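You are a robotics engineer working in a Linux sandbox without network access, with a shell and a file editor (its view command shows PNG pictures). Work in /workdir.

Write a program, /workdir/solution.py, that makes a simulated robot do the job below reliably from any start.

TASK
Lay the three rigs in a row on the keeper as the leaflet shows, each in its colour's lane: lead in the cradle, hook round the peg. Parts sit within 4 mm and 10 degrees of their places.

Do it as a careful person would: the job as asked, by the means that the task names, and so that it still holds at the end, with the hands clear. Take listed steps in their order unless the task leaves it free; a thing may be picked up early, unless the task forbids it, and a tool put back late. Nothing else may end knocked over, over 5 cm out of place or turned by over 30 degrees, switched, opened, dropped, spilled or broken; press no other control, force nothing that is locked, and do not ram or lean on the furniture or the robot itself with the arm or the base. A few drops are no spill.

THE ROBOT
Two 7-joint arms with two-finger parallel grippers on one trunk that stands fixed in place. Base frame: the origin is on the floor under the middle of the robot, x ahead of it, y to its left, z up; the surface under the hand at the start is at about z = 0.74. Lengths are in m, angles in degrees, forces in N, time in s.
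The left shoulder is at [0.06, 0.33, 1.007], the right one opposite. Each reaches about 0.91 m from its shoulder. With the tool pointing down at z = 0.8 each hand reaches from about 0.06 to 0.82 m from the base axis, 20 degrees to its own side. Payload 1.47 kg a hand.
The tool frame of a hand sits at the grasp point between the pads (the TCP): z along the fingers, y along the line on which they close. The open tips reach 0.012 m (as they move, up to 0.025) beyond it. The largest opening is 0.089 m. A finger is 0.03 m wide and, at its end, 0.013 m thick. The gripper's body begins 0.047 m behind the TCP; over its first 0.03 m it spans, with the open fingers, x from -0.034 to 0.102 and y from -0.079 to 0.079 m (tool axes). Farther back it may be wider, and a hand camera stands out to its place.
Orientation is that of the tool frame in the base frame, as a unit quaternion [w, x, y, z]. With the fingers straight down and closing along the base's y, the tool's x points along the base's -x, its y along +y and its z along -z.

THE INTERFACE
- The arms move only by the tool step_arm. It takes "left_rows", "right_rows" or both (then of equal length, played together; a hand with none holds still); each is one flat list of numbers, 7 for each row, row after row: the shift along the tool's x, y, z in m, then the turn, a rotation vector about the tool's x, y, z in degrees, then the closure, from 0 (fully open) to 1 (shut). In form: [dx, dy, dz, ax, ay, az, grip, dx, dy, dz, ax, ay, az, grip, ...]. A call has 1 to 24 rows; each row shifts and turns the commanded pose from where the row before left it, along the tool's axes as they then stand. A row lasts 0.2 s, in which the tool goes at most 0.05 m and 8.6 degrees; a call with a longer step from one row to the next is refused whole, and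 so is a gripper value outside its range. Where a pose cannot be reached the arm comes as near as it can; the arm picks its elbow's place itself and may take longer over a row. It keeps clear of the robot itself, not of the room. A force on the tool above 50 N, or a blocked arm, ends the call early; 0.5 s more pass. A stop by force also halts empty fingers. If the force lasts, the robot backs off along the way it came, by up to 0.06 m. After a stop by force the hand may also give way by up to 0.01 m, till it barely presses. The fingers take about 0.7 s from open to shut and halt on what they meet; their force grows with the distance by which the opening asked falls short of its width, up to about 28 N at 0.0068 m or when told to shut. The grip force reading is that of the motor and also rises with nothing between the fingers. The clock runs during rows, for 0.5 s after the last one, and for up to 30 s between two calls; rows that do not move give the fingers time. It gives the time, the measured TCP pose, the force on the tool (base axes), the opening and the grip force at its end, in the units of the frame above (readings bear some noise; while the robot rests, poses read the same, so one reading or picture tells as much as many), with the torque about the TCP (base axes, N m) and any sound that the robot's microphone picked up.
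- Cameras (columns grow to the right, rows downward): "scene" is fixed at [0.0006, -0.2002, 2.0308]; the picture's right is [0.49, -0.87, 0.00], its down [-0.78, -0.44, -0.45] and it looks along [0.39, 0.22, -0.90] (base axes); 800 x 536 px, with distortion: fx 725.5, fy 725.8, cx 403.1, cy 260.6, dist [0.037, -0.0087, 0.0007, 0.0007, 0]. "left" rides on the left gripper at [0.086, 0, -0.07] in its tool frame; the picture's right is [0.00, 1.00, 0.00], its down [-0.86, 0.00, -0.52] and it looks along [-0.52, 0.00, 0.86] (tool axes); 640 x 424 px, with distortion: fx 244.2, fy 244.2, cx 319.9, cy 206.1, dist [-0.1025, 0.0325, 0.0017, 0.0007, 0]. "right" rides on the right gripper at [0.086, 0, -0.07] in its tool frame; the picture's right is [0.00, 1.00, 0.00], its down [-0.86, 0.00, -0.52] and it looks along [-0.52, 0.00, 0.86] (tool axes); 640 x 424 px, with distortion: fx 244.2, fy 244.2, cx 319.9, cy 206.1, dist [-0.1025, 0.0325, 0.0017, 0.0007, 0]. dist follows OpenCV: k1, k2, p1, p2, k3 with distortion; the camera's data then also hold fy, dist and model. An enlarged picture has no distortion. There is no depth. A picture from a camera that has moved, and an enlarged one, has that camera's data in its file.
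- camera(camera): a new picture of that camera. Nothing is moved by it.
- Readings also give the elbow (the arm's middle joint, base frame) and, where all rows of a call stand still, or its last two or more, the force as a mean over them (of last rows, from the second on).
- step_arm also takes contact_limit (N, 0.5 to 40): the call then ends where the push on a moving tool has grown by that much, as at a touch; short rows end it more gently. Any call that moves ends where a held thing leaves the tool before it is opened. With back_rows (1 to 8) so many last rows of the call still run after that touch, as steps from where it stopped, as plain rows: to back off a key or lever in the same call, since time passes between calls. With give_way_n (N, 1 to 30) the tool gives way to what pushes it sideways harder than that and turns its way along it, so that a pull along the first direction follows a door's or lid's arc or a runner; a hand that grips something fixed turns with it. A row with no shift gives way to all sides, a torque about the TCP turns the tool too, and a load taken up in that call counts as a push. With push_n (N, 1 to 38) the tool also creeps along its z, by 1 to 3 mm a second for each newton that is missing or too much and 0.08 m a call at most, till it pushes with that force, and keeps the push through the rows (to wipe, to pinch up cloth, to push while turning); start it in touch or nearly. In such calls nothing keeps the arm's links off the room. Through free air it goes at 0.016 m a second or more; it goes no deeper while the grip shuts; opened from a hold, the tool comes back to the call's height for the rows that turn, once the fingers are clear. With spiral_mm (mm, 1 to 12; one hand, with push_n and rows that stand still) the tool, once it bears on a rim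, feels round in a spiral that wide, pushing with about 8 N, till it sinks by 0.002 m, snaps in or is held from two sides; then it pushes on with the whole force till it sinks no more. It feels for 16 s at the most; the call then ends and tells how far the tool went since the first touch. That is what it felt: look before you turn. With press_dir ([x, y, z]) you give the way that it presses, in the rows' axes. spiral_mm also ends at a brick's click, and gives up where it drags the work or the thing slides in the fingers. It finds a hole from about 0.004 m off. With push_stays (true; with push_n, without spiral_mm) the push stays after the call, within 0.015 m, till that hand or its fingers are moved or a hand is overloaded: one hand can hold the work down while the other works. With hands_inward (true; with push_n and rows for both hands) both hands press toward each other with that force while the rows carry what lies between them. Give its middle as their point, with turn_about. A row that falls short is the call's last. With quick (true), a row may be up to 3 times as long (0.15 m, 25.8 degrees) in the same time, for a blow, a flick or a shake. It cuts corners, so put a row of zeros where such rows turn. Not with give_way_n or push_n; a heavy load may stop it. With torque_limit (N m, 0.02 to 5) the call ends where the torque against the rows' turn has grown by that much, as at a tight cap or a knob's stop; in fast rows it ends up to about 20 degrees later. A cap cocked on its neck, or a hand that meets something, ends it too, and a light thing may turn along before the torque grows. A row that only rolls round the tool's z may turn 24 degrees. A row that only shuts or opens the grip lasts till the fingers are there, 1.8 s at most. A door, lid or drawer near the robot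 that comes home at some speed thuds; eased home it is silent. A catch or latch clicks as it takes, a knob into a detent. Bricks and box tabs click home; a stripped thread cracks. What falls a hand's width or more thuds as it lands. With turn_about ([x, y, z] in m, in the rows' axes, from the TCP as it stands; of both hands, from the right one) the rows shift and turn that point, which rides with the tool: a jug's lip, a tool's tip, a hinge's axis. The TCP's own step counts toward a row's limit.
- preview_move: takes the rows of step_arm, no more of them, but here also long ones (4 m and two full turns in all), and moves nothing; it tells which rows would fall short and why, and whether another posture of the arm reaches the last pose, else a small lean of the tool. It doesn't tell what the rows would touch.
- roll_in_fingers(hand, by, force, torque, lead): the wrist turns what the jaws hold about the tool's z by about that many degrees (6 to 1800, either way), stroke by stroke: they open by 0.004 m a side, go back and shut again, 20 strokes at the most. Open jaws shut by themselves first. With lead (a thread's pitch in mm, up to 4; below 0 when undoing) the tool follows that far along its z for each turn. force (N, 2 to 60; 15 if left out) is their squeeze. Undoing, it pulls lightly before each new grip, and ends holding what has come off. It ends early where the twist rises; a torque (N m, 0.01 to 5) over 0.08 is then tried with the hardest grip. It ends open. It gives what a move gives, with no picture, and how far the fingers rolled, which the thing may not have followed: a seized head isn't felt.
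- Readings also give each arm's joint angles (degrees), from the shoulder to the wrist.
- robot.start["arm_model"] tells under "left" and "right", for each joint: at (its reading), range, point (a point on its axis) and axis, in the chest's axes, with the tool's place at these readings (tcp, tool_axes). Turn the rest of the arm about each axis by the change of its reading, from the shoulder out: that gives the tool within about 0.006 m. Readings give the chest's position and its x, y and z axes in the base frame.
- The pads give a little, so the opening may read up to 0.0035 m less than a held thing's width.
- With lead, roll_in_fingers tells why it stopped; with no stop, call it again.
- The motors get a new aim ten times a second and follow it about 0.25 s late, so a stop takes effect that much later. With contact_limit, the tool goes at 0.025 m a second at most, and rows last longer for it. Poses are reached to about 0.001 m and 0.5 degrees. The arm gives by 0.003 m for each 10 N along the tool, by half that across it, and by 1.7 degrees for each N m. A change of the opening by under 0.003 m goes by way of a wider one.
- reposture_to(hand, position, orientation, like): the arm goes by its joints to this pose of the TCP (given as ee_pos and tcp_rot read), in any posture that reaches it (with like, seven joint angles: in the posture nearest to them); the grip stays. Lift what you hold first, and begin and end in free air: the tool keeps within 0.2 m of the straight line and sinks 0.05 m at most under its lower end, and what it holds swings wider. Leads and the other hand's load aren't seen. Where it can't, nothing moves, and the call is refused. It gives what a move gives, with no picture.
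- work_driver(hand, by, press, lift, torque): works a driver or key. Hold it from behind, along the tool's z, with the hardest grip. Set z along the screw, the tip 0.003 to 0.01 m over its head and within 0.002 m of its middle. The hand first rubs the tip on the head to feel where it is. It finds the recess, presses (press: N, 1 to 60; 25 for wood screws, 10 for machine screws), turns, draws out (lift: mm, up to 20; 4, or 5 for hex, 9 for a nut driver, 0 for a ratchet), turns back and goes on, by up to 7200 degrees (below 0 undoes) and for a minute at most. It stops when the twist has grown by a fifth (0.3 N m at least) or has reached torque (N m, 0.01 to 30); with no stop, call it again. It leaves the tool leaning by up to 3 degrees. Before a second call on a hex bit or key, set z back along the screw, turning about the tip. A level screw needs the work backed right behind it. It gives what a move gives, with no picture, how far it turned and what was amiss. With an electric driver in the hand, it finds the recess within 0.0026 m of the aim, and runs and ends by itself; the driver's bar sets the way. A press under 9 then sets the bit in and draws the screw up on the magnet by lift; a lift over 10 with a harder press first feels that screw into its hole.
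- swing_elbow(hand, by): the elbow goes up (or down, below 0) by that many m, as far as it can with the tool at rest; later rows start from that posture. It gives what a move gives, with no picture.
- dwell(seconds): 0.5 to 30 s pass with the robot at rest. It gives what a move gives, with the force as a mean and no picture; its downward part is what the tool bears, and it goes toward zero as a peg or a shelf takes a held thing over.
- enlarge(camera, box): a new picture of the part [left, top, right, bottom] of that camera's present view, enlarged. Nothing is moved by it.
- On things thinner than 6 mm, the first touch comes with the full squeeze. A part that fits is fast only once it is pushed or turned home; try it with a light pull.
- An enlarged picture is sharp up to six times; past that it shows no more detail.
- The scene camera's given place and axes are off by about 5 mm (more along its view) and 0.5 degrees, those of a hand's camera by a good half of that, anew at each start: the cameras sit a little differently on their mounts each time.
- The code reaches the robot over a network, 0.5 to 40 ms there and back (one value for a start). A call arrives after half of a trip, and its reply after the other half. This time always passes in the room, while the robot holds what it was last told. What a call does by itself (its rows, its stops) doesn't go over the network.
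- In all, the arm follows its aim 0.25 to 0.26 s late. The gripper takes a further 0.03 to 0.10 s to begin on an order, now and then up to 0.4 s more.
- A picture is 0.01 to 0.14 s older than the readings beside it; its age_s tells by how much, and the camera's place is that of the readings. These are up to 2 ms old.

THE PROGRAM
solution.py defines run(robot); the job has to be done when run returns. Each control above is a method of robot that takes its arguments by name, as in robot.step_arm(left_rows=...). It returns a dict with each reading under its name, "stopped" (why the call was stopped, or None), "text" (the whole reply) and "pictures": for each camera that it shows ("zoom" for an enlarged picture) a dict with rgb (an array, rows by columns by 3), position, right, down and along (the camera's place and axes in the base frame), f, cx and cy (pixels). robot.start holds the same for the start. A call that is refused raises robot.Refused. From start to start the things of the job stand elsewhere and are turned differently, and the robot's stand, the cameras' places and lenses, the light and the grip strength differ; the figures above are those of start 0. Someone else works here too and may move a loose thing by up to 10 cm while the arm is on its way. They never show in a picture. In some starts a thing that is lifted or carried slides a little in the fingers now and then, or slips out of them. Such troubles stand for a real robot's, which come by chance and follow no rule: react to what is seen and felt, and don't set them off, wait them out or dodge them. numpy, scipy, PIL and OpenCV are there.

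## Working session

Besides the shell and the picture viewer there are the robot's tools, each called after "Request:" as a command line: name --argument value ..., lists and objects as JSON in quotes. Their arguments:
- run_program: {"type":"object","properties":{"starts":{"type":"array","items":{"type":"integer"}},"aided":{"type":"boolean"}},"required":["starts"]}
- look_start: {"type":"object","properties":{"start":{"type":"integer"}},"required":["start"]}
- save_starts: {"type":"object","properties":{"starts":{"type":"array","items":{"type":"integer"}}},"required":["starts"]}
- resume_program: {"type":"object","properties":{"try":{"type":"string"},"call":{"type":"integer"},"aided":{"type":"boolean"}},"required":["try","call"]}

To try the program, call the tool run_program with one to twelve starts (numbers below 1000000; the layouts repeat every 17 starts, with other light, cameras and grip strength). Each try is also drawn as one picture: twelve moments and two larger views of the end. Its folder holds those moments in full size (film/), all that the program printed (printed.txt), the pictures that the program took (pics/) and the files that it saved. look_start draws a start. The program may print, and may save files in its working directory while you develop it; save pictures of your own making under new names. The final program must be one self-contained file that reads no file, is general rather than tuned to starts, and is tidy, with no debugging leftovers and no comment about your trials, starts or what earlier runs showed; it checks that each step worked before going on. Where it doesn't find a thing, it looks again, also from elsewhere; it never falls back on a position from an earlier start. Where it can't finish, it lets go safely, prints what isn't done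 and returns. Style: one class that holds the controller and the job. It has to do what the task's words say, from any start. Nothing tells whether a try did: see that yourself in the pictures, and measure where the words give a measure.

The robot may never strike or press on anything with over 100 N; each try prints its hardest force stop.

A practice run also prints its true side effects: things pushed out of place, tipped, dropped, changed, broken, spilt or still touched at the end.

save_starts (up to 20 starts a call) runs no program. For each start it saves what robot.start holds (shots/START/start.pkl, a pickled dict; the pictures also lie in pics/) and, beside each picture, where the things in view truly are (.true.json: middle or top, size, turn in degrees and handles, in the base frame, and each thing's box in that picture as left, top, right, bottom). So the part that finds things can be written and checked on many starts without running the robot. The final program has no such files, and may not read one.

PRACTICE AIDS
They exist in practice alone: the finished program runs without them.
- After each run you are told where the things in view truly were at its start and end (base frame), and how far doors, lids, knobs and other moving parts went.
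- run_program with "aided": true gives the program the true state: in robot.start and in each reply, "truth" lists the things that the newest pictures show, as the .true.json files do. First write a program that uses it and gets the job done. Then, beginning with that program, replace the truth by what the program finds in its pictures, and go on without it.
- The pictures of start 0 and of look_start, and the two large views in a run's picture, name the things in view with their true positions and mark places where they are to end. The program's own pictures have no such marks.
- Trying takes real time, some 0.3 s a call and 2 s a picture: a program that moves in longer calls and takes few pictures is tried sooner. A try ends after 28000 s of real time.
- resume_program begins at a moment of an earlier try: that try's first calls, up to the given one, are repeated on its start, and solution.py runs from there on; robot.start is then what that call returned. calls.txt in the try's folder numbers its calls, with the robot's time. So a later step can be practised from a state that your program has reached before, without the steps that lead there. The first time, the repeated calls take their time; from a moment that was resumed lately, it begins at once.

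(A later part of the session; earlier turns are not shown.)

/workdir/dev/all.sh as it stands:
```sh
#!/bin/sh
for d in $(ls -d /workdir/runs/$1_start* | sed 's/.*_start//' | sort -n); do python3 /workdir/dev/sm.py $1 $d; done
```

```bash
cd /workdir; dev/all.sh 028 2>&1 | tail -60; wc -l dev/p1_vision.py dev/p2_job.py
```

```text
20: cal-right |25 survey:y ON:9hook |38 fetch:bh aside |95 survey:y |101 fetch:yh |162 lead:y ring60/t66 shift |207 fetch:yh drag MISS(v24) |239 fetch:yh |296 lead:y drag MISS(v31) |329 lead:y drag MISS(v35) |366 lead:y drag MISS(v39) |402 fetch:yh |455 lead:y drag MISS(v46) |486 lead:y drag MISS(v50) |524 lead:y if self.state['clock'] > CAP: raise TimeoutError TimeoutError END 530
37: cal-right |25 survey:y ON:9hook |39 fetch:bh aside |95 survey:y |102 fetch:yh EXAM-NONE(v17) |122 survey:y |134 fetch:yh |196 lead:y ring0/t0 ok[90 t0] |248 hook:y drag MISS(v33) |277 hook:y ok[89 t0] ok[90 t0] END 331
54: cal-right |25 survey:y ON:9hook |39 fetch:bh aside |94 survey:y |101 fetch:yh |161 lead:y ring60/t67 shift |203 fetch:yh |260 lead:y drag MISS(v29) |291 lead:y drag MISS(v33) |328 lead:y drag MISS(v37) |363 fetch:yh |423 lead:y drag MISS(v44) |455 lead:y ring0/t180 ok[91 t180] |508 hook:y if self.state['clock'] > CAP: raise TimeoutError TimeoutError END 542
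71: cal-right |26 survey:y ON:9hook |40 fetch:bh aside |95 survey:y |102 fetch:yh |163 lead:y ring-60/t123 shift |201 fetch:yh drag MISS(v24) |235 fetch:yh HOIST-FAIL abandon |271 survey:y |307 fetch:yh |374 lead:y ring0/t173 BAD(v53)[90 t159] |448 nudge:yl BAD(v62)[90 t160] |476 nudge:yl BAD(v71)[90 t167] |504 nudge:yl if self.state['clock'] > CAP: raise TimeoutError TimeoutError END 521
  586 dev/p1_vision.py
  904 dev/p2_job.py
 1490 total
```

```bash
cd /workdir; cat dev/p2_job.py | sed -n 1,470p
```

```text
# ---------------------------------------------------------------- the robot and the job

FLIP = np.diag([1.0, -1.0, -1.0])       # between a hand's frame and its tool frame
TIP = 0.025                             # finger tips beyond the TCP
WRIST = np.array([0, 0, TIP + 0.247])   # in the hand's frame
CAMERA = np.array([0.086, 0, TIP + 0.07])  # in the hand's frame
FULL_OPENING = 0.089
ROW_TIME, MAX_ROWS = 0.2, 24
UP = np.array([0, 0, 1.0, 0, 0, 0])
SIDE = {"left": -1, "right": 1}
STRETCH = (0.172, 0.638)                # least and most from shoulder to wrist
ELBOW_HOUSING = 0.10                    # from the elbow joint, along its axis
WRIST_GAP = 0.089                       # least distance from the wrist's middle to the wall
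CAMERA_REACH = 0.115                    # from the hand's axis
CAMERA_GAP = 0.015                      # least distance from the camera to the wall
WALL_GAP = 0.21                         # from the keeper's middle, past the cradles
LEAFLET_GAP = 0.27                      # from the keeper's middle, past the blue lane
EDGE_GAP = 0.14                         # from the keeper's middle, as near to the table's edge as is safe

OTHER = {"hook": "lead", "lead": "hook"}
DIAMETER = {"hook": 0.014, "lead": 0.018}
RADIUS = {"hook": 0.007, "lead": 0.008}                 # height of a lying part's axis
WIDTH = {"hook": (0.010, 0.017), "lead": (0.013, 0.022)}  # openings that mean it is held
EYE = {"hook": np.array([-0.020, 0, 0]), "lead": np.array([0.025, 0, 0])}
HANG = {"hook": 0.252, "lead": 0.273}   # how far the rest of the rig hangs below the held part's eye
TOPPLE = {"hook": [(0.11, 0.19), (0.235, 0.125)], "lead": [(0.05, 0.255), (0.12, 0.19)]}  # that eye's run, height
TRAIL = {"hook": np.array([-0.085, 0, 0.085]), "lead": np.array([0, 0, 0.08])}  # where it is laid down from
SEAT = {"hook": np.array([0, 0.104, 0.007, 90, 0, 0]), "lead": np.array([0, -0.119, 0.008, 90, 0, 0])}
POST_TOP = {"hook": 0.010, "lead": 0.012}
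BEND = np.array([0.032, -0.012, 0])     # middle of the hook's bend
TETHER = 0.195                          # greatest distance between the eyes that leaves the braid slack
TABLE = -0.012                          # in the keeper's frame
LANDING = {"lead": np.array([0.16, -0.095, TABLE]), "hook": np.array([0.16, 0.11, TABLE])}
STAGE = {"lead": np.array([0.15, -0.06, TABLE + 0.008, 90, 0, 0]),
         "hook": np.array([0.156, 0.112, TABLE + 0.007, 85, 0, 0])}
NEAR_STAGE = {"red": np.array([0.026, 0.03, 0.007, 80, 0, 0]),      # for a hook, within the tether
              "yellow": np.array([0.028, 0.03, 0.007, 80, 0, 0]),
              "blue": np.array([0.14, 0.085, TABLE + 0.007, 65, 0, 0])}
MOST_TOPPLES = 4                        # for one lead, to bring its eye upright
MOST_NUDGES = 4                         # for a part that does not lie true in its place
MOST_STEPS = 30                         # for one rig


class RigJob:
    """Controls the arms and does the job."""

    def __init__(self, robot):
        self.robot = robot
        self.state = robot.start
        self.model = robot.start["arm_model"]
        self.chest = np.array(robot.start["chest position"])
        self.closure = {hand: 0.0 for hand in SIDE}
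        self.mount = {}
        self.keeper = None
        self.wall = self.shoulder("right")[1] - 0.16
        self.leaflet = np.inf
        self.views = []
        self.fouled = False     # whether braid lies over the part that was examined last
        self.misses = self.nudges = 0
        self.topples = dict.fromkeys(LANES, 0)
        self.at = {colour: {} for colour in LANES}
        self.seated = {colour: set() for colour in LANES}

    # ------------------------------------------------------------ arm geometry

    def pose(self, hand):
        w, x, y, z = self.state[hand + "_tcp_rot"]
        rotation = Rotation.from_quat([x, y, z, w]).as_matrix() @ FLIP
        tips = np.array(self.state[hand + "_ee_pos"]) - TIP * rotation[:, 2]
        return pose_of(tips, rotation)

    def shoulder(self, hand):
        return self.chest + self.model[hand]["point"][0]

    def wrist(self, hand, pose):
        """The wrist's place as seen from the shoulder."""
        return place(pose, WRIST) - self.shoulder(hand)

    def heading(self, hand, pose):
        x, y, _ = self.wrist(hand, pose)
        return np.degrees(np.arctan2(y, x))

    def stretch(self, hand, pose):
        x, y, z = self.wrist(hand, pose)
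        return np.hypot(np.hypot(x, y) - 0.076, z)

    def unwound(self, hand, pose, limit=166):
        """The pose with its yaw counted, and kept, within the range of the last joint."""
        heading = self.heading(hand, pose)
        return np.r_[pose[:3], heading + np.clip(wrap(pose[3] - heading), -limit, limit), pose[4:]]

    def leaned(self, hand, pose):
        """The pose with the hand leaning as far as the wall and the reach need, and the lean for the reach."""
        too_near = np.clip(self.wall + WRIST_GAP - place(pose, WRIST)[1], 0, 0.1)
        upright = Rotation.from_rotvec([-too_near / WRIST[2], 0, 0])
        heading = np.radians(self.heading(hand, pose))
        axis = np.array([np.sin(heading), -np.cos(heading), 0]) * np.sign(self.stretch(hand, pose) - STRETCH[0])
        for lean in range(0, 41):
            turn = Rotation.from_rotvec(lean * axis, degrees=True) * upright
            result = pose_of(pose[:3], turn.as_matrix() @ axes(pose))
            if STRETCH[0] <= self.stretch(hand, result) <= STRETCH[1]:
                break
        return result, lean

    def posture(self, hand, pose, swivel):
        """Joint angles for a pose with the third joint at swivel, and the elbow housing's place."""
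        model = self.model[hand]
        points, joint_axes = np.array(model["point"]) + self.chest, unit(np.array(model["axis"]))
        tool = self.chest + model["tcp"] + np.r_[np.zeros((1, 3)), 0.1 * np.array(model["tool_axes"])]
        goal = place(pose, [0, 0, TIP] + np.r_[np.zeros((1, 3)), 0.1 * FLIP])

        def moved(marks, free, joints):
            change = np.insert(free, 2, swivel) - model["at"]
            turns = Rotation.from_rotvec(joint_axes * change[:, None], degrees=True).as_matrix()
            for joint in reversed(range(joints)):
                marks = points[joint] + (marks - points[joint]) @ turns[joint].T
            return marks

        heading = self.heading(hand, pose)
        guess = [SIDE[hand] * heading - swivel, 10, 110, 0, 60, SIDE[hand] * wrap(heading - pose[3])]
        free = least_squares(lambda free: (moved(tool, free, 7) - goal).ravel(), guess, x_scale=50, max_nfev=40).x
        return np.insert(free, 2, swivel), moved(points[3] - ELBOW_HOUSING * joint_axes[3], free, 3)

    def swivel(self, hand):
        return self.state[hand + "_joint angles"][2]

    def crowding(self, hand, poses, swivel):
        """How far the elbow comes into a wide margin before the wall, at these poses."""
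        if hand == "left":
            return 0.0
        return max(0.0, self.wall + 0.11 - min(self.posture(hand, pose, swivel)[1][1] for pose in poses))

    def swivel_for(self, hand, poses):
        """The third joint's angle that keeps the elbow off the wall at these poses."""
        return min((0, 15, -15), key=lambda swivel: self.crowding(hand, poses, swivel) + 3e-4 * abs(swivel))

    def must_swivel(self, hand, poses):
        now = self.crowding(hand, poses, self.swivel(hand))
        return abs(self.swivel(hand)) > 45 or (
            now > 0.05 and now > self.crowding(hand, poses, self.swivel_for(hand, poses)) + 0.01)

    def camera_is_clear(self, pose):
        """Whether the camera of a low hand at this pose stays off the wall and the leaflet."""
        x, y, _ = place(np.r_[pose[:4], 0, 0], [CAMERA_REACH, 0, 0])
        return y > self.wall + CAMERA_GAP and x < max(self.leaflet, pose[0] + 0.04)

    def sweep(self, hand, yaw):
        """The yaws that the hand passes as it turns to this one."""
        pose = self.pose(hand)
        return np.linspace(self.unwound(hand, pose, 180)[3], self.unwound(hand, np.r_[pose[:3], yaw, pose[4:]])[3], 19)

    def turning_line(self, hand, yaw):
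        """The least y of the hand at which its camera stays off the wall all through that turn."""
        return self.wall + CAMERA_GAP - CAMERA_REACH * np.sin(np.radians(self.sweep(hand, yaw))).min()

    # ------------------------------------------------------------ motion

    def travel(self, hand, target, swivel):
        """Go through free air by the joints, which also sets the elbow's lean.

        Such a way bulges, so it is taken in short legs near the wall.
        """
        start, end = self.unwound(hand, self.pose(hand), 180), self.unwound(hand, self.leaned(hand, target)[0])
        by_wall = min(place(pose, WRIST)[1] for pose in (start, end)) < self.wall + 0.2
        legs = 1 + by_wall * int(np.linalg.norm(end[:3] - start[:3]) / 0.14)
        path = np.linspace(np.r_[start, self.swivel(hand)], np.r_[end, swivel], legs + 1)
        return all(self.reposture(hand, each[:6], each[6]) for each in path[1:])

    def reposture(self, hand, target, swivel):
        target = self.unwound(hand, self.leaned(hand, target)[0])
        joints, _ = self.posture(hand, target, swivel)
        x, y, z, w = Rotation.from_matrix(axes(target) @ FLIP).as_quat().tolist()
        try:
            self.state = self.robot.reposture_to(hand=hand, position=place(target, [0, 0, TIP]).tolist(),
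                                                 orientation=[w, x, y, z], like=joints.tolist())
        except self.robot.Refused:
            return self.glide(hand, target)
        return not self.state["stopped"]

    def mind_elbow(self, hand, target):
        """Lean the elbow away from the wall, with the hand at rest, if the way to this pose needs it."""
        poses = [self.pose(hand), target]
        for _ in range(3):
            if self.must_swivel(hand, poses):
                now = self.swivel(hand)
                self.travel(hand, poses[0], np.clip(self.swivel_for(hand, poses), now - 24, now + 24))

    def turn_to(self, hand, yaw):
        """Turn the hand by its last joint alone, far enough from the wall for its camera to pass."""
        if np.ptp(self.sweep(hand, yaw)) > 35:
            pose = self.pose(hand)
            if pose[1] < self.turning_line(hand, yaw):
                pose[1] = self.turning_line(hand, yaw)
                self.glide(hand, pose, speed=0.08)
            self.travel(hand, np.r_[pose[:3], yaw, pose[4:]], self.swivel(hand))

    def glide(self, hand, target, speed=0.2, ease=2, pivot=(0, 0, 0), **options):
        """Move the hand's pivot point in a straight line; speed builds up twice over ease rows.

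        Returns False if the move was stopped.
        """
        start, end = self.unwound(hand, self.pose(hand), 180), self.unwound(hand, target)
        start, end = (np.r_[place(pose, pivot), pose[3:]] for pose in (start, end))
        change = end - start
        steps = max(1, np.linalg.norm(change[:3]) / (speed * ROW_TIME), np.linalg.norm(change[3:]) / 7.5)
        legs = int(np.ceil(steps / (MAX_ROWS - 2 * ease + 1)))
        profile = np.ones(int(np.ceil(steps / legs)))
        profile = np.convolve(np.convolve(profile, np.ones(ease)), np.ones(ease))
        for leg in range(legs):
            path = start + change * (leg + np.cumsum(profile)[:, None] / profile.sum()) / legs
            path[:, :3] -= axes(path) @ pivot
            if not self.follow(hand, path, **options):
                return False
        return True

    def follow(self, hand, path, **options):
        rows, last = [], self.pose(hand)
        for pose in path:
            tool = axes(last) @ FLIP
            shift = (place(pose, [0, 0, TIP]) - place(last, [0, 0, TIP])) @ tool
            turn = Rotation.from_matrix(tool.T @ axes(pose) @ FLIP).as_rotvec(degrees=True)
            rows += [*shift.tolist(), *turn.tolist(), self.closure[hand]]
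            last = pose
        self.state = self.robot.step_arm(**{hand + "_rows": rows}, **options)
        return not self.state["stopped"]

    def wait(self, hand, rows=2):
        self.state = self.robot.step_arm(**{hand + "_rows": [0, 0, 0, 0, 0, 0, self.closure[hand]] * rows})

    def set_opening(self, hand, opening):
        self.closure[hand] = float(np.clip(1 - opening / FULL_OPENING, 0, 1))
        self.wait(hand, 1)

    def rise(self, hand, height, **options):
        target = self.pose(hand) + height * UP
        return self.glide(hand, self.leaned(hand, target)[0], **options)

    def off_wall(self, hand, pose, gap):
        """The pose within reach, with hand and wrist at least this far from the wall."""
        too_near = self.wall + gap - min(pose[1], place(pose, WRIST)[1])
        return self.leaned(hand, pose + [0, max(too_near, 0), 0, 0, 0, 0])[0]

    def approach(self, hand, target):
        """Go to a pose above the work without passing low over anything on the way."""
        target = self.off_wall(hand, target, 0.092)
        start, end = self.unwound(hand, self.pose(hand), 180), self.unwound(hand, target)
        ahead = [target, target - 0.05 * UP]
        if (np.linalg.norm(end[:2] - start[:2]) < 0.12 and abs(end[3] - start[3]) < 35
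                and not self.must_swivel(hand, ahead)):
            if start[2] < end[2] - 0.02:
                self.rise(hand, end[2] - start[2])
            return self.glide(hand, target)
        # A way by the joints is curved, so it begins and ends well off the table and the wall.
        out, back = (self.off_wall(hand, pose + max(PART_LEVEL + 0.13 - pose[2], 0) * UP, 0.125)
                     for pose in (start, end))
        if np.linalg.norm(out[:3] - start[:3]) > 0.01:
            self.glide(hand, out)
        return (self.travel(hand, back, self.swivel_for(hand, ahead))
                and (np.allclose(back[:3], end[:3]) or self.glide(hand, target)))

    def lower(self, hand, target, speed=0.012):
        """Go gently to a pose, or until a touch; returns how far above it the hand stays."""
        for _ in range(2):
            touched = not self.glide(hand, target, speed=speed, ease=1, contact_limit=2.5)
            if touched or np.linalg.norm(self.pose(hand)[:3] - target[:3]) < 0.0008:
                break
        return self.pose(hand)[2] - target[2]

    def holds(self, hand, kind):
        narrowest, widest = WIDTH[kind]
        return self.closure[hand] == 1 and narrowest < self.state[hand + "_width"] < widest

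    def park(self, hand):
        """Take a hand out of the other one's way."""
        rest = np.array([0.30, 0.52, 1.055] if hand == "left" else [0.50, self.wall + 0.15, 1.20])
        if np.linalg.norm(self.pose(hand)[:3] - rest) > 0.02:
            self.approach(hand, np.r_[rest, 0, 0, 0])

    def use(self, hand):
        """Make room for this hand, and see that its camera is calibrated."""
        self.park("left" if hand == "right" else "right")
        if hand not in self.mount:
            self.calibrate(hand)

    # ------------------------------------------------------------ looking

    def look(self, hand, point, half):
        """An enlarged view that reaches about half metres round a point."""
        self.wait(hand)
        lens = self.robot.start["pictures"][hand]
        rows, columns = lens["rgb"].shape[:2]
        x, y, z = local(self.pose(hand), point) - CAMERA
        ahead = max(-0.515 * x - 0.857 * z, 0.02)
        flat = np.array([-y, 0.515 * z - 0.857 * x]) / ahead
        flat *= 1 + lens["dist"][0] * min(flat @ flat, 1.5)
        size = np.clip(lens["f"] * half / ahead, rows / 12, rows / 2) * np.array([columns / rows, 1])
        middle = np.clip(flat * lens["f"] + [lens["cx"], lens["cy"]], size, [columns, rows] - size)
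        box = np.r_[middle - size, middle + size].round().astype(int).tolist()
        picture = self.robot.enlarge(camera=hand, box=box)["pictures"]["zoom"]
        view = make_view(picture, self.mount.get(hand, np.zeros(6)))
        if self.keeper is not None:
            ignore_keeper(view, self.keeper)
        return view

    def look_down(self, hand, point, half, offset, yaw=90, pitch=-15):
        """A view of a point from a camera at this offset from it."""
        pose = np.array([0, 0, 0, yaw, pitch, 0], float)
        pose[:3] = point + offset - place(pose, CAMERA)
        self.closure[hand] = 0.0
        self.approach(hand, pose)
        return self.look(hand, point, half)

    def find_keeper(self):
        """Search for the keeper, and measure it along with the right camera's mount."""
        for x, y in ((0.45, -0.28), (0.45, -0.10), (0.35, -0.28), (0.55, -0.20), (0.45, 0.10)):
            keeper = spot_keeper(self.look_down("right", np.array([x, y, KEEPER_TOP]), 0.24, (0, 0.11, 0.44)))
            if keeper is not None:
                if self.keeper is None:
                    self.wall, self.leaflet = keeper[1] - WALL_GAP, keeper[0] + LEAFLET_GAP
                self.keeper = keeper
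                return self.calibrate("right")
        raise RuntimeError("the keeper was not found")

    def calibrate(self, hand):
        """Find the error of a hand camera's mount, and the keeper's exact pose, from the stripes."""
        stations = {"right": (((0, 0.03, 0.34), 90, -26), ((0, 0.11, 0.21), 90, -3), ((0.05, 0, 0.30), 0, -21),
                              ((0, -0.11, 0.21), -90, -3), ((0, -0.02, 0.27), -90, -26)),
                    "left": (((-0.08, 0.22, 0.30), 110, 3), ((-0.04, 0.24, 0.36), 70, 0))}[hand]
        views = []
        for _ in range(2):
            views += [self.look_down(hand, self.keeper[:3], 0.10, *station) for station in stations]
            free = ("mount", "keeper") if hand == "right" else ("mount",)
            mount, keeper, misfit = fit_keeper(views, np.zeros(6), self.keeper, free)
            if misfit < 0.0008:
                self.mount[hand], self.keeper = mount, keeper
                return
        raise RuntimeError("the keeper's stripes could not be measured")

    def follow_keeper(self):
        """Take up the keeper's new place if it has been moved; False if it is not in view."""
        view = self.look("right", self.keeper[:3], 0.19)
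        _, keeper, misfit = fit_keeper([view], self.mount["right"], self.keeper, ("keeper",))
        moved = relative(self.keeper, keeper)
        if misfit < 0.0006 and np.linalg.norm(moved[:2]) + 0.0025 * abs(moved[3]) > 0.003:
            self.keeper = keeper
        return misfit < 0.0006

    def survey(self, colour):
        """Search for the parts of a rig whose place is not known, first round the one that is."""
        self.use("right")
        self.views = []
        spots = place(self.keeper, [[x, y, 0] for y in (0.41, 0.14, 0.55, 0.28, 0.02) for x in (-0.06, 0.06)])
        for known in self.at[colour].values():
            spots = spots[np.argsort(np.linalg.norm(spots - known[:3], axis=1))[:6]]
        for spot in spots:
            self.views.append(self.look_down("right", spot, 0.25, (0, 0.02, 0.46)))
            found = match_parts(self.views, colour, self.at[colour])
            if len(found) == 2:
                break
        self.at[colour] = found
        # On its own stripe a part shows only from close by.
        for kind, y in product(BODY, (-0.055, 0, 0.055)):
            if kind not in found and OTHER[kind] in self.seated[colour]:
                found[kind] = compose(self.keeper, np.array([LANES[colour], y, RADIUS[kind], 90, 0, 0]))
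                self.examine("right", colour, kind)

    def grip_yaw(self, pose):
        """The hand's yaw for a part: with the camera at its front, if there is room for it."""
        return pose[3] if self.camera_is_clear(pose) else pose[3] + 180

    def examine(self, hand, colour, kind):
        """Measure a lying part from close by and stay above it; None if it is not there."""
        pose = self.at[colour].pop(kind)
        for _ in range(2):
            yaw, views = self.grip_yaw(pose), []
            stance, asides = np.r_[pose[:3], yaw, 0, 0], (0.045 if np.sin(np.radians(yaw)) > 0 else -0.045, 0)
            off_stripe = np.abs(local(self.keeper, pose[:3])[:2] - [LANES[colour], 0]) - STRIPE
            if kind == "lead" and off_stripe.max() < 0.006:
                # Seen at a slant, it stands out from its stripe.
                stance[3], asides = self.keeper[3] + 90, (0.09, -0.09)
            for aside in asides:
                self.approach(hand, compose(stance, np.array([-0.025, aside, 0.06, 0, 0, 0])))
                views.append(self.look(hand, place(pose, BEND / 3 * (kind == "hook")), 0.065))
            fit, sure = measure_part(views, colour, kind, pose)
            if sure:
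                self.at[colour][kind] = fit.pose
                self.fouled = kind == "hook" and under_braid(views[-1], fit.pose)
                return fit.pose
            if fit is None or fit.wire < 0.4:
                break
            pose = np.r_[fit.pose[:2], pose[2], fit.pose[3:]]
        return None

    def in_hand(self, hand, colour, kind, held):
        """Where the held part now sits in the hand's frame."""
        pose = compose(self.pose(hand), held)
        view = self.look(hand, place(pose, BEND / 2 * (kind == "hook")), 0.036)
        for loose in (1, 3):
            fit = fit_part([view], colour, kind, pose, np.array([0.003, 0.003, 0.001, 5, 5, 8]) * loose)
            if fit.misfit < 0.0008 and fit.wire > 0.45:
                return relative(self.pose(hand), fit.pose)
            pose = fit.pose
        return held

    # ------------------------------------------------------------ handling

    def feel(self, hand):
        """Press a little on what a finger stands on; returns the level direction away from it."""
        pose = self.pose(hand)
        self.follow(hand, [pose - 0.0025 * UP])
        self.wait(hand, 3)
        force, torque = (np.array(self.state[hand + key]) @ axes(pose) for key in ("_contact_force", "_ft_torque"))
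        self.follow(hand, [pose])
        return unit(axes(pose) @ [torque[1] + TIP * force[0], TIP * force[1] - torque[0], 0] * [1, 1, 0])

    def pick(self, hand, colour, kind, pose, bite):
        """Pinch a part with the tips bite below its axis, or as deep as they get.

        Returns the part's pose in the hand, or None, and the way out from what kept a finger up, or None.
        A part that cannot be pinched for that is drawn out that way.
        """
        yaw = self.grip_yaw(pose)
        along = np.sign(np.cos(np.radians(yaw - pose[3])))
        roll = 7 if kind == "hook" else np.clip(pose[5], -10, 10)
        grip = np.r_[pose[:3], yaw, along * np.clip(pose[4], -12, 12) / 2, along * roll]
        grip = compose(self.leaned(hand, grip)[0], -bite * UP)
        self.closure[hand] = 1 - (DIAMETER[kind] + (0.009, 0.015)[self.misses % 2]) / FULL_OPENING
        self.turn_to(hand, yaw)
        reached, way_out = -np.inf, None
        if self.glide(hand, compose(grip, 0.02 * UP), speed=0.12):
            reached = bite - self.lower(hand, grip)
            way_out = self.feel(hand) if reached < bite / 5 else None
        if reached > (-0.003 if kind == "hook" else 0):
            if reached < bite - 0.001:
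                self.follow(hand, [self.pose(hand) + 0.0006 * UP])
            self.set_opening(hand, 0)
            self.wait(hand)
        if self.holds(hand, kind):
            self.misses = 0
            held = relative(self.pose(hand), pose)
            return np.r_[held[0], 0, held[2], 0 if along > 0 else 180, held[4:]], way_out
        self.release(hand, kind)
        if way_out is None:
            self.misses += 1
        else:
            self.at[colour][kind] = self.drag(hand, kind, pose, way_out)
        return None, None

    def release(self, hand, kind):
        if self.closure[hand] == 1:
            self.set_opening(hand, max(DIAMETER[kind], self.state[hand + "_width"]) + 0.007)
        self.wait(hand, 1)
        self.glide(hand, compose(self.pose(hand), 0.045 * UP), speed=0.08)
        self.closure[hand] = 0.0

    def lift_and_turn(self, hand, yaw):
        """Lift the held part and turn it; for a wide turn, so high that its braid hangs below the fingers."""
        height = 0.04 if np.ptp(self.sweep(hand, yaw)) < 100 else 0.13
        self.rise(hand, PART_LEVEL + height - self.pose(hand)[2], speed=0.06)
        self.turn_to(hand, yaw)

    def shift(self, hand, colour, kind, held, spot):
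        """Move the held part a little way, and lay it at a level pose."""
        self.lift_and_turn(hand, spot[3] - held[3])
        self.glide(hand, np.r_[spot[:2], spot[2] + 0.04, self.pose(hand)[3:]], speed=0.1)
        self.put_down(hand, colour, kind, held, spot)

    def rub(self, hand, kind, pose, stroke, yaw):
```

```bash
cd /workdir; cat dev/p2_job.py | sed -n 470,960p
```

```text
    def rub(self, hand, kind, pose, stroke, yaw):
        """Bear on a lying part's top with the shut finger tips, and draw them along by a stroke."""
        start = self.leaned(hand, np.r_[pose[:3] - stroke / 4 + [0, 0, RADIUS[kind]], yaw, 0, 0])[0]
        self.closure[hand] = 1.0
        self.turn_to(hand, yaw)
        if self.glide(hand, start + 0.016 * UP, speed=0.06) and self.lower(hand, start - 0.004 * UP) < 0.010:
            shares = np.linspace(0, 1, 8 + int(np.linalg.norm(stroke) / 0.005))
            self.follow(hand, self.pose(hand) + np.outer(shares, np.r_[stroke, 0, 0, 0]), push_n=3.5)
        self.rise(hand, 0.045, speed=0.08)
        self.closure[hand] = 0.0

    def drag(self, hand, kind, pose, way):
        """Draw a lying part a little way along, but not to the table's edge; returns its likely pose."""
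        stroke = 0.03 * way
        stroke[0] = max(stroke[0], min(self.keeper[0] - EDGE_GAP - pose[0], 0))
        self.rub(hand, kind, pose, stroke, self.grip_yaw(pose))
        return pose + np.r_[0.7 * stroke, 0, 0, 0]

    def stir(self, hand, colour, point):
        """Draw apart what shows of a rig at a point where no part can be made out, as when two lie together."""
        point = np.r_[point[:2], PART_LEVEL]
        for blob in blobs(self.look(hand, point, 0.065), colour, point):
            if blob.area > AREA["hook"] / 2 and np.linalg.norm(blob.spot - point) < 0.04:
                self.drag(hand, "lead", np.r_[blob.spot + [0, 0, 0.004], self.pose(hand)[3], 0, 0],
                          np.r_[COMPASS[6 * self.misses % len(COMPASS)], 0])
                self.at[colour] = {kind: self.at[colour][kind] for kind in self.seated[colour]}
                break

    def roll_over(self, hand, pose):
        """Roll a hook's bead under the finger tips toward its proper side; returns its new pose."""
        turn = min((RESTING_ROLL - pose[5]) % 360, 125)
        stroke = -2 * RADIUS["hook"] * np.radians(turn + 10) * axes(np.r_[pose[:4], 0, 0])[:, 1]
        yaw = min(pose[3] + 90, pose[3] - 90, key=lambda yaw: abs(wrap(yaw - self.heading(hand, pose)))
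                  + 180 * (not self.camera_is_clear(np.r_[pose[:3], yaw, 0, 0])))
        self.rub(hand, "hook", np.r_[place(pose, [-0.002, 0, 0]), pose[3:]], stroke, yaw)
        return np.r_[pose[:3] + stroke / 2, pose[3], 0, pose[5] + turn]

    def put_down(self, hand, colour, kind, held, spot):
        """Lay the held part at a level pose; a hook is tilted toward its resting roll."""
        resting = 0.0
        if kind == "hook":
            resting = 180 - RESTING_ROLL if abs(wrap(held[5] - RESTING_ROLL)) > 105 else RESTING_ROLL
        along = np.cos(np.radians(held[3]))
        tilt = along * np.array([np.clip(-held[4], -15, 15), np.clip(wrap(resting - held[5]), -30, 30)])
        target = np.r_[spot[:3], spot[3] - held[3], tilt]
        target = compose(self.leaned(hand, target)[0], np.r_[-held[:3], 0, 0, 0])
        fingers = place(target, [[x, y, 0] for x in (-0.015, 0.015) for y in (-0.026, 0.026)])
        part = place(compose(target, held), OUTLINE[kind])
        target[2] += spot[2] - RADIUS[kind] - min(fingers[:, 2].min(), part[:, 2].min())
        self.glide(hand, target + 0.02 * UP, speed=0.1)
        if self.holds(hand, kind):
            self.lower(hand, target - 0.012 * UP)
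            self.rise(hand, 0.001)
        self.at[colour].pop(kind, None)
        if self.holds(hand, kind):
            self.at[colour][kind] = compose(self.pose(hand), held)
        self.release(hand, kind)

    def move_eye(self, hand, kind, held, yaw, legs, **options):
        """Move the held part's eye along legs of point, speed and ease; False if it is lost or stopped."""
        eye = place(held, EYE[kind])
        for point, speed, ease in legs:
            target = self.leaned(hand, compose(np.r_[point, yaw, 0, 0], np.r_[-eye, 0, 0, 0]))[0]
            self.mind_elbow(hand, target)
            if not (self.holds(hand, kind) and self.glide(hand, target, speed, ease, eye, **options)):
                return False
        return self.holds(hand, kind)

    def hoist(self, hand, colour, kind, held, yaw, goal):
        """Lift a rig by the held part till the other one hangs free, and carry it to above a point.

        Moves with the rig hanging are eased over one period of its swing, so that it does not swing.
        """
        start = place(compose(self.pose(hand), held), EYE[kind])
        below = self.at[colour].get(OTHER[kind], start)[:3].copy()
        out = below[:2] - self.shoulder(hand)[:2]
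        below[:2] -= unit(out) * max(np.linalg.norm(out) - 0.64, 0)
        below[0] = max(below[0], self.keeper[0] - EDGE_GAP + 0.04)
        below[1] = max(below[1], self.turning_line(hand, yaw) + abs(EYE[kind][0]))
        self.at[colour], self.seated[colour] = {}, set()
        if not self.move_eye(hand, kind, held, self.pose(hand)[3],
                             [(start + [0, 0, 0.04], 0.05, 2), (below + [0, 0, 0.17], 0.12, 2)]):
            return False
        turned = compose(np.r_[below + [0, 0, 0.17], yaw, 0, 0], np.r_[-place(held, EYE[kind]), 0, 0, 0])
        high = KEEPER_TOP + HANG[kind] + 0.05
        route = [(np.r_[below[:2], high], 0.05, 5)]
        if below[1] > goal[1] + 0.35:
            route += [(np.r_[goal[0], goal[1] + 0.3, high], 0.2, 5)]
        return (self.travel(hand, turned, self.swivel_for(hand, [turned]))
                and self.move_eye(hand, kind, held, yaw, route + [(np.r_[goal[:2], high], 0.2, 5)]))

    def land(self, hand, colour, kind, held, landing, way):
        """Lay the hanging part down on a point so that it falls the given way."""
        route = [(landing - 0.008 * way + [0, 0, HANG[kind] + 0.008], 0.06, 5)]
        route += [(landing + run * way + [0, 0, height], 0.06, 2) for run, height in TOPPLE[kind]]
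        if not self.move_eye(hand, kind, held, self.pose(hand)[3], route):
            return False
        heading = np.degrees(np.arctan2(way[1], way[0])) + 180 * (kind == "lead")
        self.at[colour][OTHER[kind]] = np.r_[landing + 0.032 * way + [0, 0, 0.008], heading, 0, 0]
        return True

    def lay_down(self, hand, colour, kind, held, spot):
        """Lay a part down from on high; moving ahead as it sinks, a hook trails its braid clear of itself."""
        self.turn_to(hand, spot[3] - held[3])
        if self.move_eye(hand, kind, held, spot[3] - held[3], [(place(spot, EYE[kind] + TRAIL[kind]), 0.08, 2)]):
            self.put_down(hand, colour, kind, held, spot)
            return kind in self.at[colour]
        return self.abandon(hand, kind)

    def abandon(self, hand, kind):
        """Set down whatever the hand still holds, right below it."""
        if self.holds(hand, kind):
            pose = self.pose(hand)
            self.glide(hand, np.r_[pose[:2], min(pose[2], PART_LEVEL + 0.04), pose[3:]], speed=0.08)
            self.lower(hand, np.r_[pose[:2], PART_LEVEL - 0.015, pose[3:]], speed=0.02)
        self.release(hand, kind)
        return False

    # ------------------------------------------------------------ the job

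    def seat_of(self, colour, kind):
        return compose(self.keeper, SEAT[kind] + [LANES[colour], 0, 0, 0, 0, 0])

    def stage_of(self, colour, kind):
        """Where a part waits. A hook on the table is drawn along by its lead, which straightens the braid."""
        near = kind == "hook" and (colour == "red" or "lead" in self.seated[colour])
        return compose(self.keeper, NEAR_STAGE[colour] if near else STAGE[kind])

    def tether(self, colour):
        """From the eye of a seated lead to that of its hook."""
        return place(self.at[colour]["hook"], EYE["hook"]) - place(self.seat_of(colour, "lead"), EYE["lead"])

    def hand_for(self, pose):
        """The right hand if it reaches, else the one that has to lean less."""
        leans = {hand: self.leaned(hand, np.r_[pose[:3], 0, 0, 0])[1] for hand in ("right", "left")}
        return "right" if leans["right"] <= 4 else min(leans, key=leans.get)

    def free_layout(self, hand, kind):
        """The landing, the way of falling and the held part's pose at the clearest place within reach."""
        clutter = clutter_map(self.views[:2], self.keeper)
        best, least = None, np.inf
        for x in np.arange(-0.08, 0.081, 0.02):
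            for y in np.arange(0.23, 0.55, 0.02):
                for way in COMPASS[::4]:
                    ends = np.array([[x, y], [x, y] - 0.19 * way])
                    spot, landing = place(self.keeper, np.c_[ends, [-0.003, -0.003]])
                    far = max(np.linalg.norm((point - self.shoulder(each))[:2]) for point in (spot, landing)
                              for each in {hand, "right"})
                    if abs(ends[1, 0]) > 0.10 or ends[1, 1] < 0.21:
                        continue
                    cost = clutter(ends) + 20 * max(far - 0.64, 0)
                    if cost < least:
                        best, least = (landing, spot), cost
        landing, spot = best
        x, y, _ = (landing - spot) * np.sign(EYE[kind][0])
        return landing, unit(spot - landing), np.r_[spot + [0, 0, RADIUS[kind]], np.degrees(np.arctan2(y, x)), 0, 0]

    def keeper_layout(self, colour, kind, held, hanging):
        """The landing, the way of falling and the held part's pose for laying a rig out by the keeper.

        A lead keeps its spin as it hangs, so it lies with its eye upright if it falls along the plane
        in which that eye stood when it was lifted.
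        """
        heading = -90
        if kind == "hook":
            heading = np.clip(105 + wrap(2 * (hanging[3] + hanging[5] - self.keeper[3] - 105)) / 2, 70, 150)
        way = axes(np.array([0, 0, 0, self.keeper[3] + heading, 0, 0]))[:, 0]
        # A hook held back to front hangs its rig beyond the hand, which needs room by the wall.
        landing = LANDING[OTHER[kind]] + [0, 0.04 * (kind == "hook" and held[3] != 0), 0]
        return place(self.keeper, landing) - 0.03 * way, way, self.stage_of(colour, kind)

    def fetch(self, colour, kind, aside=False):
        """Bring a rig by one part to the keeper, or aside, where the left hand leaves it for the right."""
        hand = self.hand_for(self.at[colour][kind])
        self.use(hand)
        rough, pose = self.at[colour][kind], self.examine(hand, colour, kind)
        if pose is None:
            self.misses += 1
            if self.misses > 1:
                self.stir(hand, colour, rough[:3])
            return False
        held, way_out = self.pick(hand, colour, kind, pose, 0.005)
        if held is None:
            return False
        if way_out is not None:
            # Held by its top only, it is moved away from what kept a finger up.
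            self.seated[colour] = set()
            spot = pose[:3] + 0.024 * way_out
            if spot[0] < self.keeper[0] - EDGE_GAP:
                spot = pose[:3] + [0.06, 0, 0.009]
            self.shift(hand, colour, kind, held, np.r_[spot, pose[3], 0, 0])
            return False
        aside, hanging = aside or hand == "left", self.at[colour].get(OTHER[kind], pose)
        landing, way, spot = (self.free_layout(hand, kind) if aside
                              else self.keeper_layout(colour, kind, held, hanging))
        carried = self.hoist(hand, colour, kind, held, spot[3] - held[3] if aside else self.keeper[3] + 90, landing)
        if carried and not aside:
            self.follow_keeper()
            landing, way, spot = self.keeper_layout(colour, kind, held, hanging)
        if carried and self.land(hand, colour, kind, held, landing, way):
            return self.lay_down(hand, colour, kind, held, spot)
        return self.abandon(hand, kind)

    def seat_lead(self, colour):
        """Take the lead of a rig that lies by the keeper and lay it in its cradle.

        One that lies with its eye askew is put back, turned so that toppling it anew rights it.
        Where the braid lies over the hook, the rig is first lifted by the lead, which takes it off.
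        """
        self.use("right")
        if self.examine("right", colour, "hook") is None:
            return False
        if self.fouled:
            self.fetch(colour, "lead")
            return False
        pose = self.examine("right", colour, "lead")
        held, way_out = (None, None) if pose is None else self.pick("right", colour, "lead", pose, 0.003)
        if held is None:
            return False
        self.rise("right", 0.04, speed=0.06)
        seat, spot, askew = self.seat_of(colour, "lead"), self.stage_of(colour, "lead"), 0
        ready = way_out is None and held[3] == 0 and self.holds("right", "lead")
        if ready and self.topples[colour] < MOST_TOPPLES:
            pose = compose(self.pose("right"), self.in_hand("right", colour, "lead", held))
            askew = ring_roll(self.look("right", place(pose, RING.mean(0)), 0.01), pose)
        if ready and not askew:
            # Brought in from the front, the lead keeps the braid off the cradles.
            self.lift_and_turn("right", seat[3])
            way_in = place(seat, EYE["lead"] + [[0.03, 0, 0.045], [0, 0, 0.04]])
            if self.move_eye("right", "lead", held, seat[3], [(point, 0.08, 2) for point in way_in]):
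                line = self.tether(colour)
                self.at[colour]["hook"][:2] -= unit(line)[:2] * max(np.linalg.norm(line) - TETHER, 0)
                return self.set_in(colour, "lead", held)
        spot += [0, -0.025 * bool(askew), 0, 10 - askew, 0, 0]
        self.shift("right", colour, "lead", held, spot)
        if askew and "lead" in self.at[colour]:
            self.at[colour]["lead"][5] = askew
            self.topples[colour] += 1
        return bool(askew)

    def seat_hook(self, colour):
        """Take the hook of a rig whose lead is seated and lay it round its peg."""
        self.use("right")
        pose = self.examine("right", colour, "hook")
        if pose is None:
            return False
        if self.fouled:
            return self.fetch(colour, "hook")
        spot, upright = self.stage_of(colour, "hook"), abs(wrap(pose[5] - RESTING_ROLL)) < 22
        has_room = np.linalg.norm(pose[:3] - spot[:3]) < 0.035 or (
            local(self.keeper, pose[:3])[0] > 0.13 and np.linalg.norm(self.tether(colour)) < TETHER + 0.009)
        if 120 < pose[5] % 360 < 325 and has_room:
            self.at[colour]["hook"] = self.roll_over("right", pose)
            return False
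        held, way_out = self.pick("right", colour, "hook", pose, 0.002)
        if held is None:
            return False
        # On an arc round the lead the braid is lifted off any post that it lies behind.
        seat = self.seat_of(colour, "hook")
        arc = place(self.keeper, [[LANES[colour], y, z] for y, z in ((0.015, 0.14), (0.068, 0.095), (0.084, 0.04))])
        self.rise("right", 0.03, speed=0.06)
        self.move_eye("right", "hook", held, self.pose("right")[3], [(arc[0], 0.12, 2)])
        if upright and way_out is None and held[3] == 0:
            self.turn_to("right", seat[3])
            if self.move_eye("right", "hook", held, seat[3], [(point, 0.025, 1) for point in arc], contact_limit=2.5):
                return self.set_in(colour, "hook", held) and self.check(colour, "lead")
            self.move_eye("right", "hook", held, seat[3], [(arc[0], 0.06, 2)])
        self.lay_down("right", colour, "hook", held, spot)
        return False

    def set_in(self, colour, kind, held):
        """Set the part that the right hand holds near its place into it, and check the result."""
        seat = self.seat_of(colour, kind)

        def hand_pose():
            """With the tips on the posts; a hook's bend dips over the peg."""
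            hand = np.r_[seat[:3], seat[3] - held[3], 0, 0]
            point, goal = np.zeros(3), seat[:3]
            if kind == "hook":
                hand[4:] = np.clip(6 - held[4], -5, 12), np.clip(2 - held[5], -8, 8)
                point, goal = BEND, place(seat, BEND)
            hand[:2] += (goal - place(compose(hand, held), point))[:2]
            hand[2] = self.keeper[2] + POST_TOP[kind]
            return hand

        self.at[colour].pop(kind, None)
        self.mind_elbow("right", hand_pose())
        self.glide("right", hand_pose() + 0.018 * UP, speed=0.06)
        if self.holds("right", kind):
            held = self.in_hand("right", colour, kind, held)
            self.glide("right", hand_pose() + 0.014 * UP, speed=0.05)
            self.lower("right", hand_pose() - 0.001 * UP, speed=0.008)
        self.release("right", kind)
        self.nudges = 0
        return self.check(colour, kind)

    def nearly_seated(self, colour, kind):
        off = relative(self.seat_of(colour, kind), self.at[colour][kind])
        return (np.abs(off) < [0.03 if kind == "lead" else 0.012, 0.007, 0.012, 25, 30, 45]).all()

    def nudge(self, colour, kind):
        """Press home a part that has caught on the rim of its place."""
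        self.use("right")
        pose, seat = self.at[colour][kind], self.seat_of(colour, kind)
        self.approach("right", np.r_[pose[:3], seat[3:]] + 0.05 * UP)
        top = [0, 0, RADIUS[kind]]
        self.rub("right", kind, pose, (place(seat, top) - place(pose, top)) * [1, 1, 0], seat[3])
        self.nudges += 1
        return self.check(colour, kind)

    def check(self, colour, kind):
        """Measure whether a part sits in its place; a doubt is settled by looks from elsewhere."""
        self.seated[colour].discard(kind)
        self.at[colour].pop(kind, None)
        for back, asides in ((0.03, (-0.03, 0.03)), (0.015, (0.045, 0)), (0.045, (-0.045, 0.01))):
            seat, views = self.seat_of(colour, kind), []
            for aside in asides:
                self.approach("right", compose(seat, np.array([back * np.sign(EYE[kind][0]), aside, 0.06, 0, 0, 0])))
                views.append(self.look("right", place(seat, BEND / 2 * (kind == "hook")), 0.045))
            fit, sure = measure_part(views, colour, kind, seat, favour=0.15)
            if fit is not None:
                self.at[colour][kind] = fit.pose
            off = relative(seat, fit.pose) if sure else np.full(6, np.inf)
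            # The dark gap between peg and wire makes a seated hook look rolled.
            if np.linalg.norm(off[:3]) < 0.0035 and np.linalg.norm(off[3:5]) < 8 and abs(off[5]) < (
                    18 if kind == "hook" else 8):
                self.seated[colour].add(kind)
                self.nudges = 0
                return True
            if not self.follow_keeper():
                self.find_keeper()
        return False

    def loose(self, colour):
        """The parts of a rig that have been found and are not seated."""
        return [kind for kind in ("hook", "lead") if kind in self.at[colour] and kind not in self.seated[colour]]

    def handle(self, colour, failures):
        """The part to lift a rig by: the hook, or in turns the lead when that keeps failing."""
        loose = self.loose(colour)
        return loose[-1 if failures % 6 > 3 else 0]

    def laid_out(self, colour):
        """Whether a rig lies spread out by the keeper, so that its lead can go straight to the cradle."""
        hook, lead = self.at[colour]["hook"], self.at[colour]["lead"]
        near = np.linalg.norm(self.tether(colour)) < TETHER
        staged = np.linalg.norm(hook[:3] - self.stage_of(colour, "hook")[:3]) < 0.05
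        return (near or staged) and np.linalg.norm(hook[:3] - lead[:3]) > 0.11 and (np.abs(lead[4:]) < [25, 45]).all()

    def step(self, colour, failures):
        """Take the next step that a rig needs; returns whether it brought the rig further."""
        kind = "hook" if "lead" in self.seated[colour] else "lead"
        caught = kind in self.at[colour] and self.nearly_seated(colour, kind)
        if caught and self.nudges < MOST_NUDGES:
            return self.nudge(colour, kind)
        if kind == "hook" and failures < 8:
            return self.seat_hook(colour)
        if len(self.loose(colour)) == 2 and not caught and failures < 3 and self.laid_out(colour):
            return self.seat_lead(colour)
        return self.fetch(colour, self.handle(colour, failures))

    def draw_back(self, colour):
        """Move a lead by its length toward its eye, which takes it off a braid that it lies across."""
        hand = self.hand_for(self.at[colour]["lead"])
        self.use(hand)
        pose = self.examine(hand, colour, "lead")
        held, _ = (None, None) if pose is None else self.pick(hand, colour, "lead", pose, 0.003)
        if held is not None:
            self.shift(hand, colour, "lead", held, np.r_[place(pose, [0.045, 0, 0]), pose[3], 0, 0])

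    def uncover(self, colour):
        """Lay aside any rig whose hook lies on this one's braid and would be caught up by it."""
        self.at[colour] = {}
        self.survey(colour)
        if len(self.at[colour]) < 2:
            return
        ends = np.array([place(self.at[colour]["hook"], EYE["hook"]), self.at[colour]["lead"][:3]])
        view = self.look_down("right", ends.mean(0), 0.17, (0, -0.03, 0.40))
        braid, views = trace_braid(view, ends), self.views + [view]
        for other in (each for each in LANES if each != colour and not self.seated[each]):
            self.at[other] = match_parts(views, other, {})
            across = [kind for kind, pose in self.at[other].items() if meets_braid(view, braid, kind, pose)]
            if "hook" not in across:
                continue
            self.at[colour] = {}
            if "lead" in across:
                self.draw_back(other)
            for failures in range(8):
                if len(self.at[other]) < 2:
                    self.survey(other)
                if not self.loose(other) or self.fetch(other, self.handle(other, failures), aside=True):
                    break

    def lay(self, colour):
        """Work on a rig until its lead and then its hook are seated, or it is not to be found."""
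        if not self.seated[colour]:
            self.uncover(colour)
        failures = fruitless = 0
        for _ in range(MOST_STEPS):
            if len(self.seated[colour]) == 2 or fruitless == 3:
                break
            if len(self.at[colour]) < 2:
                self.survey(colour)
            if self.loose(colour):
                failures = 0 if self.step(colour, failures) else failures + 1
            else:
                fruitless += 1

    def work(self):
        self.park("left")
        self.find_keeper()
        for _ in range(3):
            for colour in LANES:
                self.lay(colour)
            if all([self.check(colour, kind) for colour in LANES for kind in ("lead", "hook")]):
                break

    def run(self):
        try:
            self.work()
        except (RuntimeError, self.robot.Refused) as error:
            print(f"Stopped: {error}")
        for hand, kind in product(SIDE, BODY):
            if self.holds(hand, kind):
                self.abandon(hand, kind)
        for hand in SIDE:
            self.park(hand)
        for colour in LANES:
            for kind in ("lead", "hook"):
                if kind not in self.seated[colour]:
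                    print(f"Not done: the {colour} {kind} is not in its place.")


def run(robot):
    RigJob(robot).run()
```

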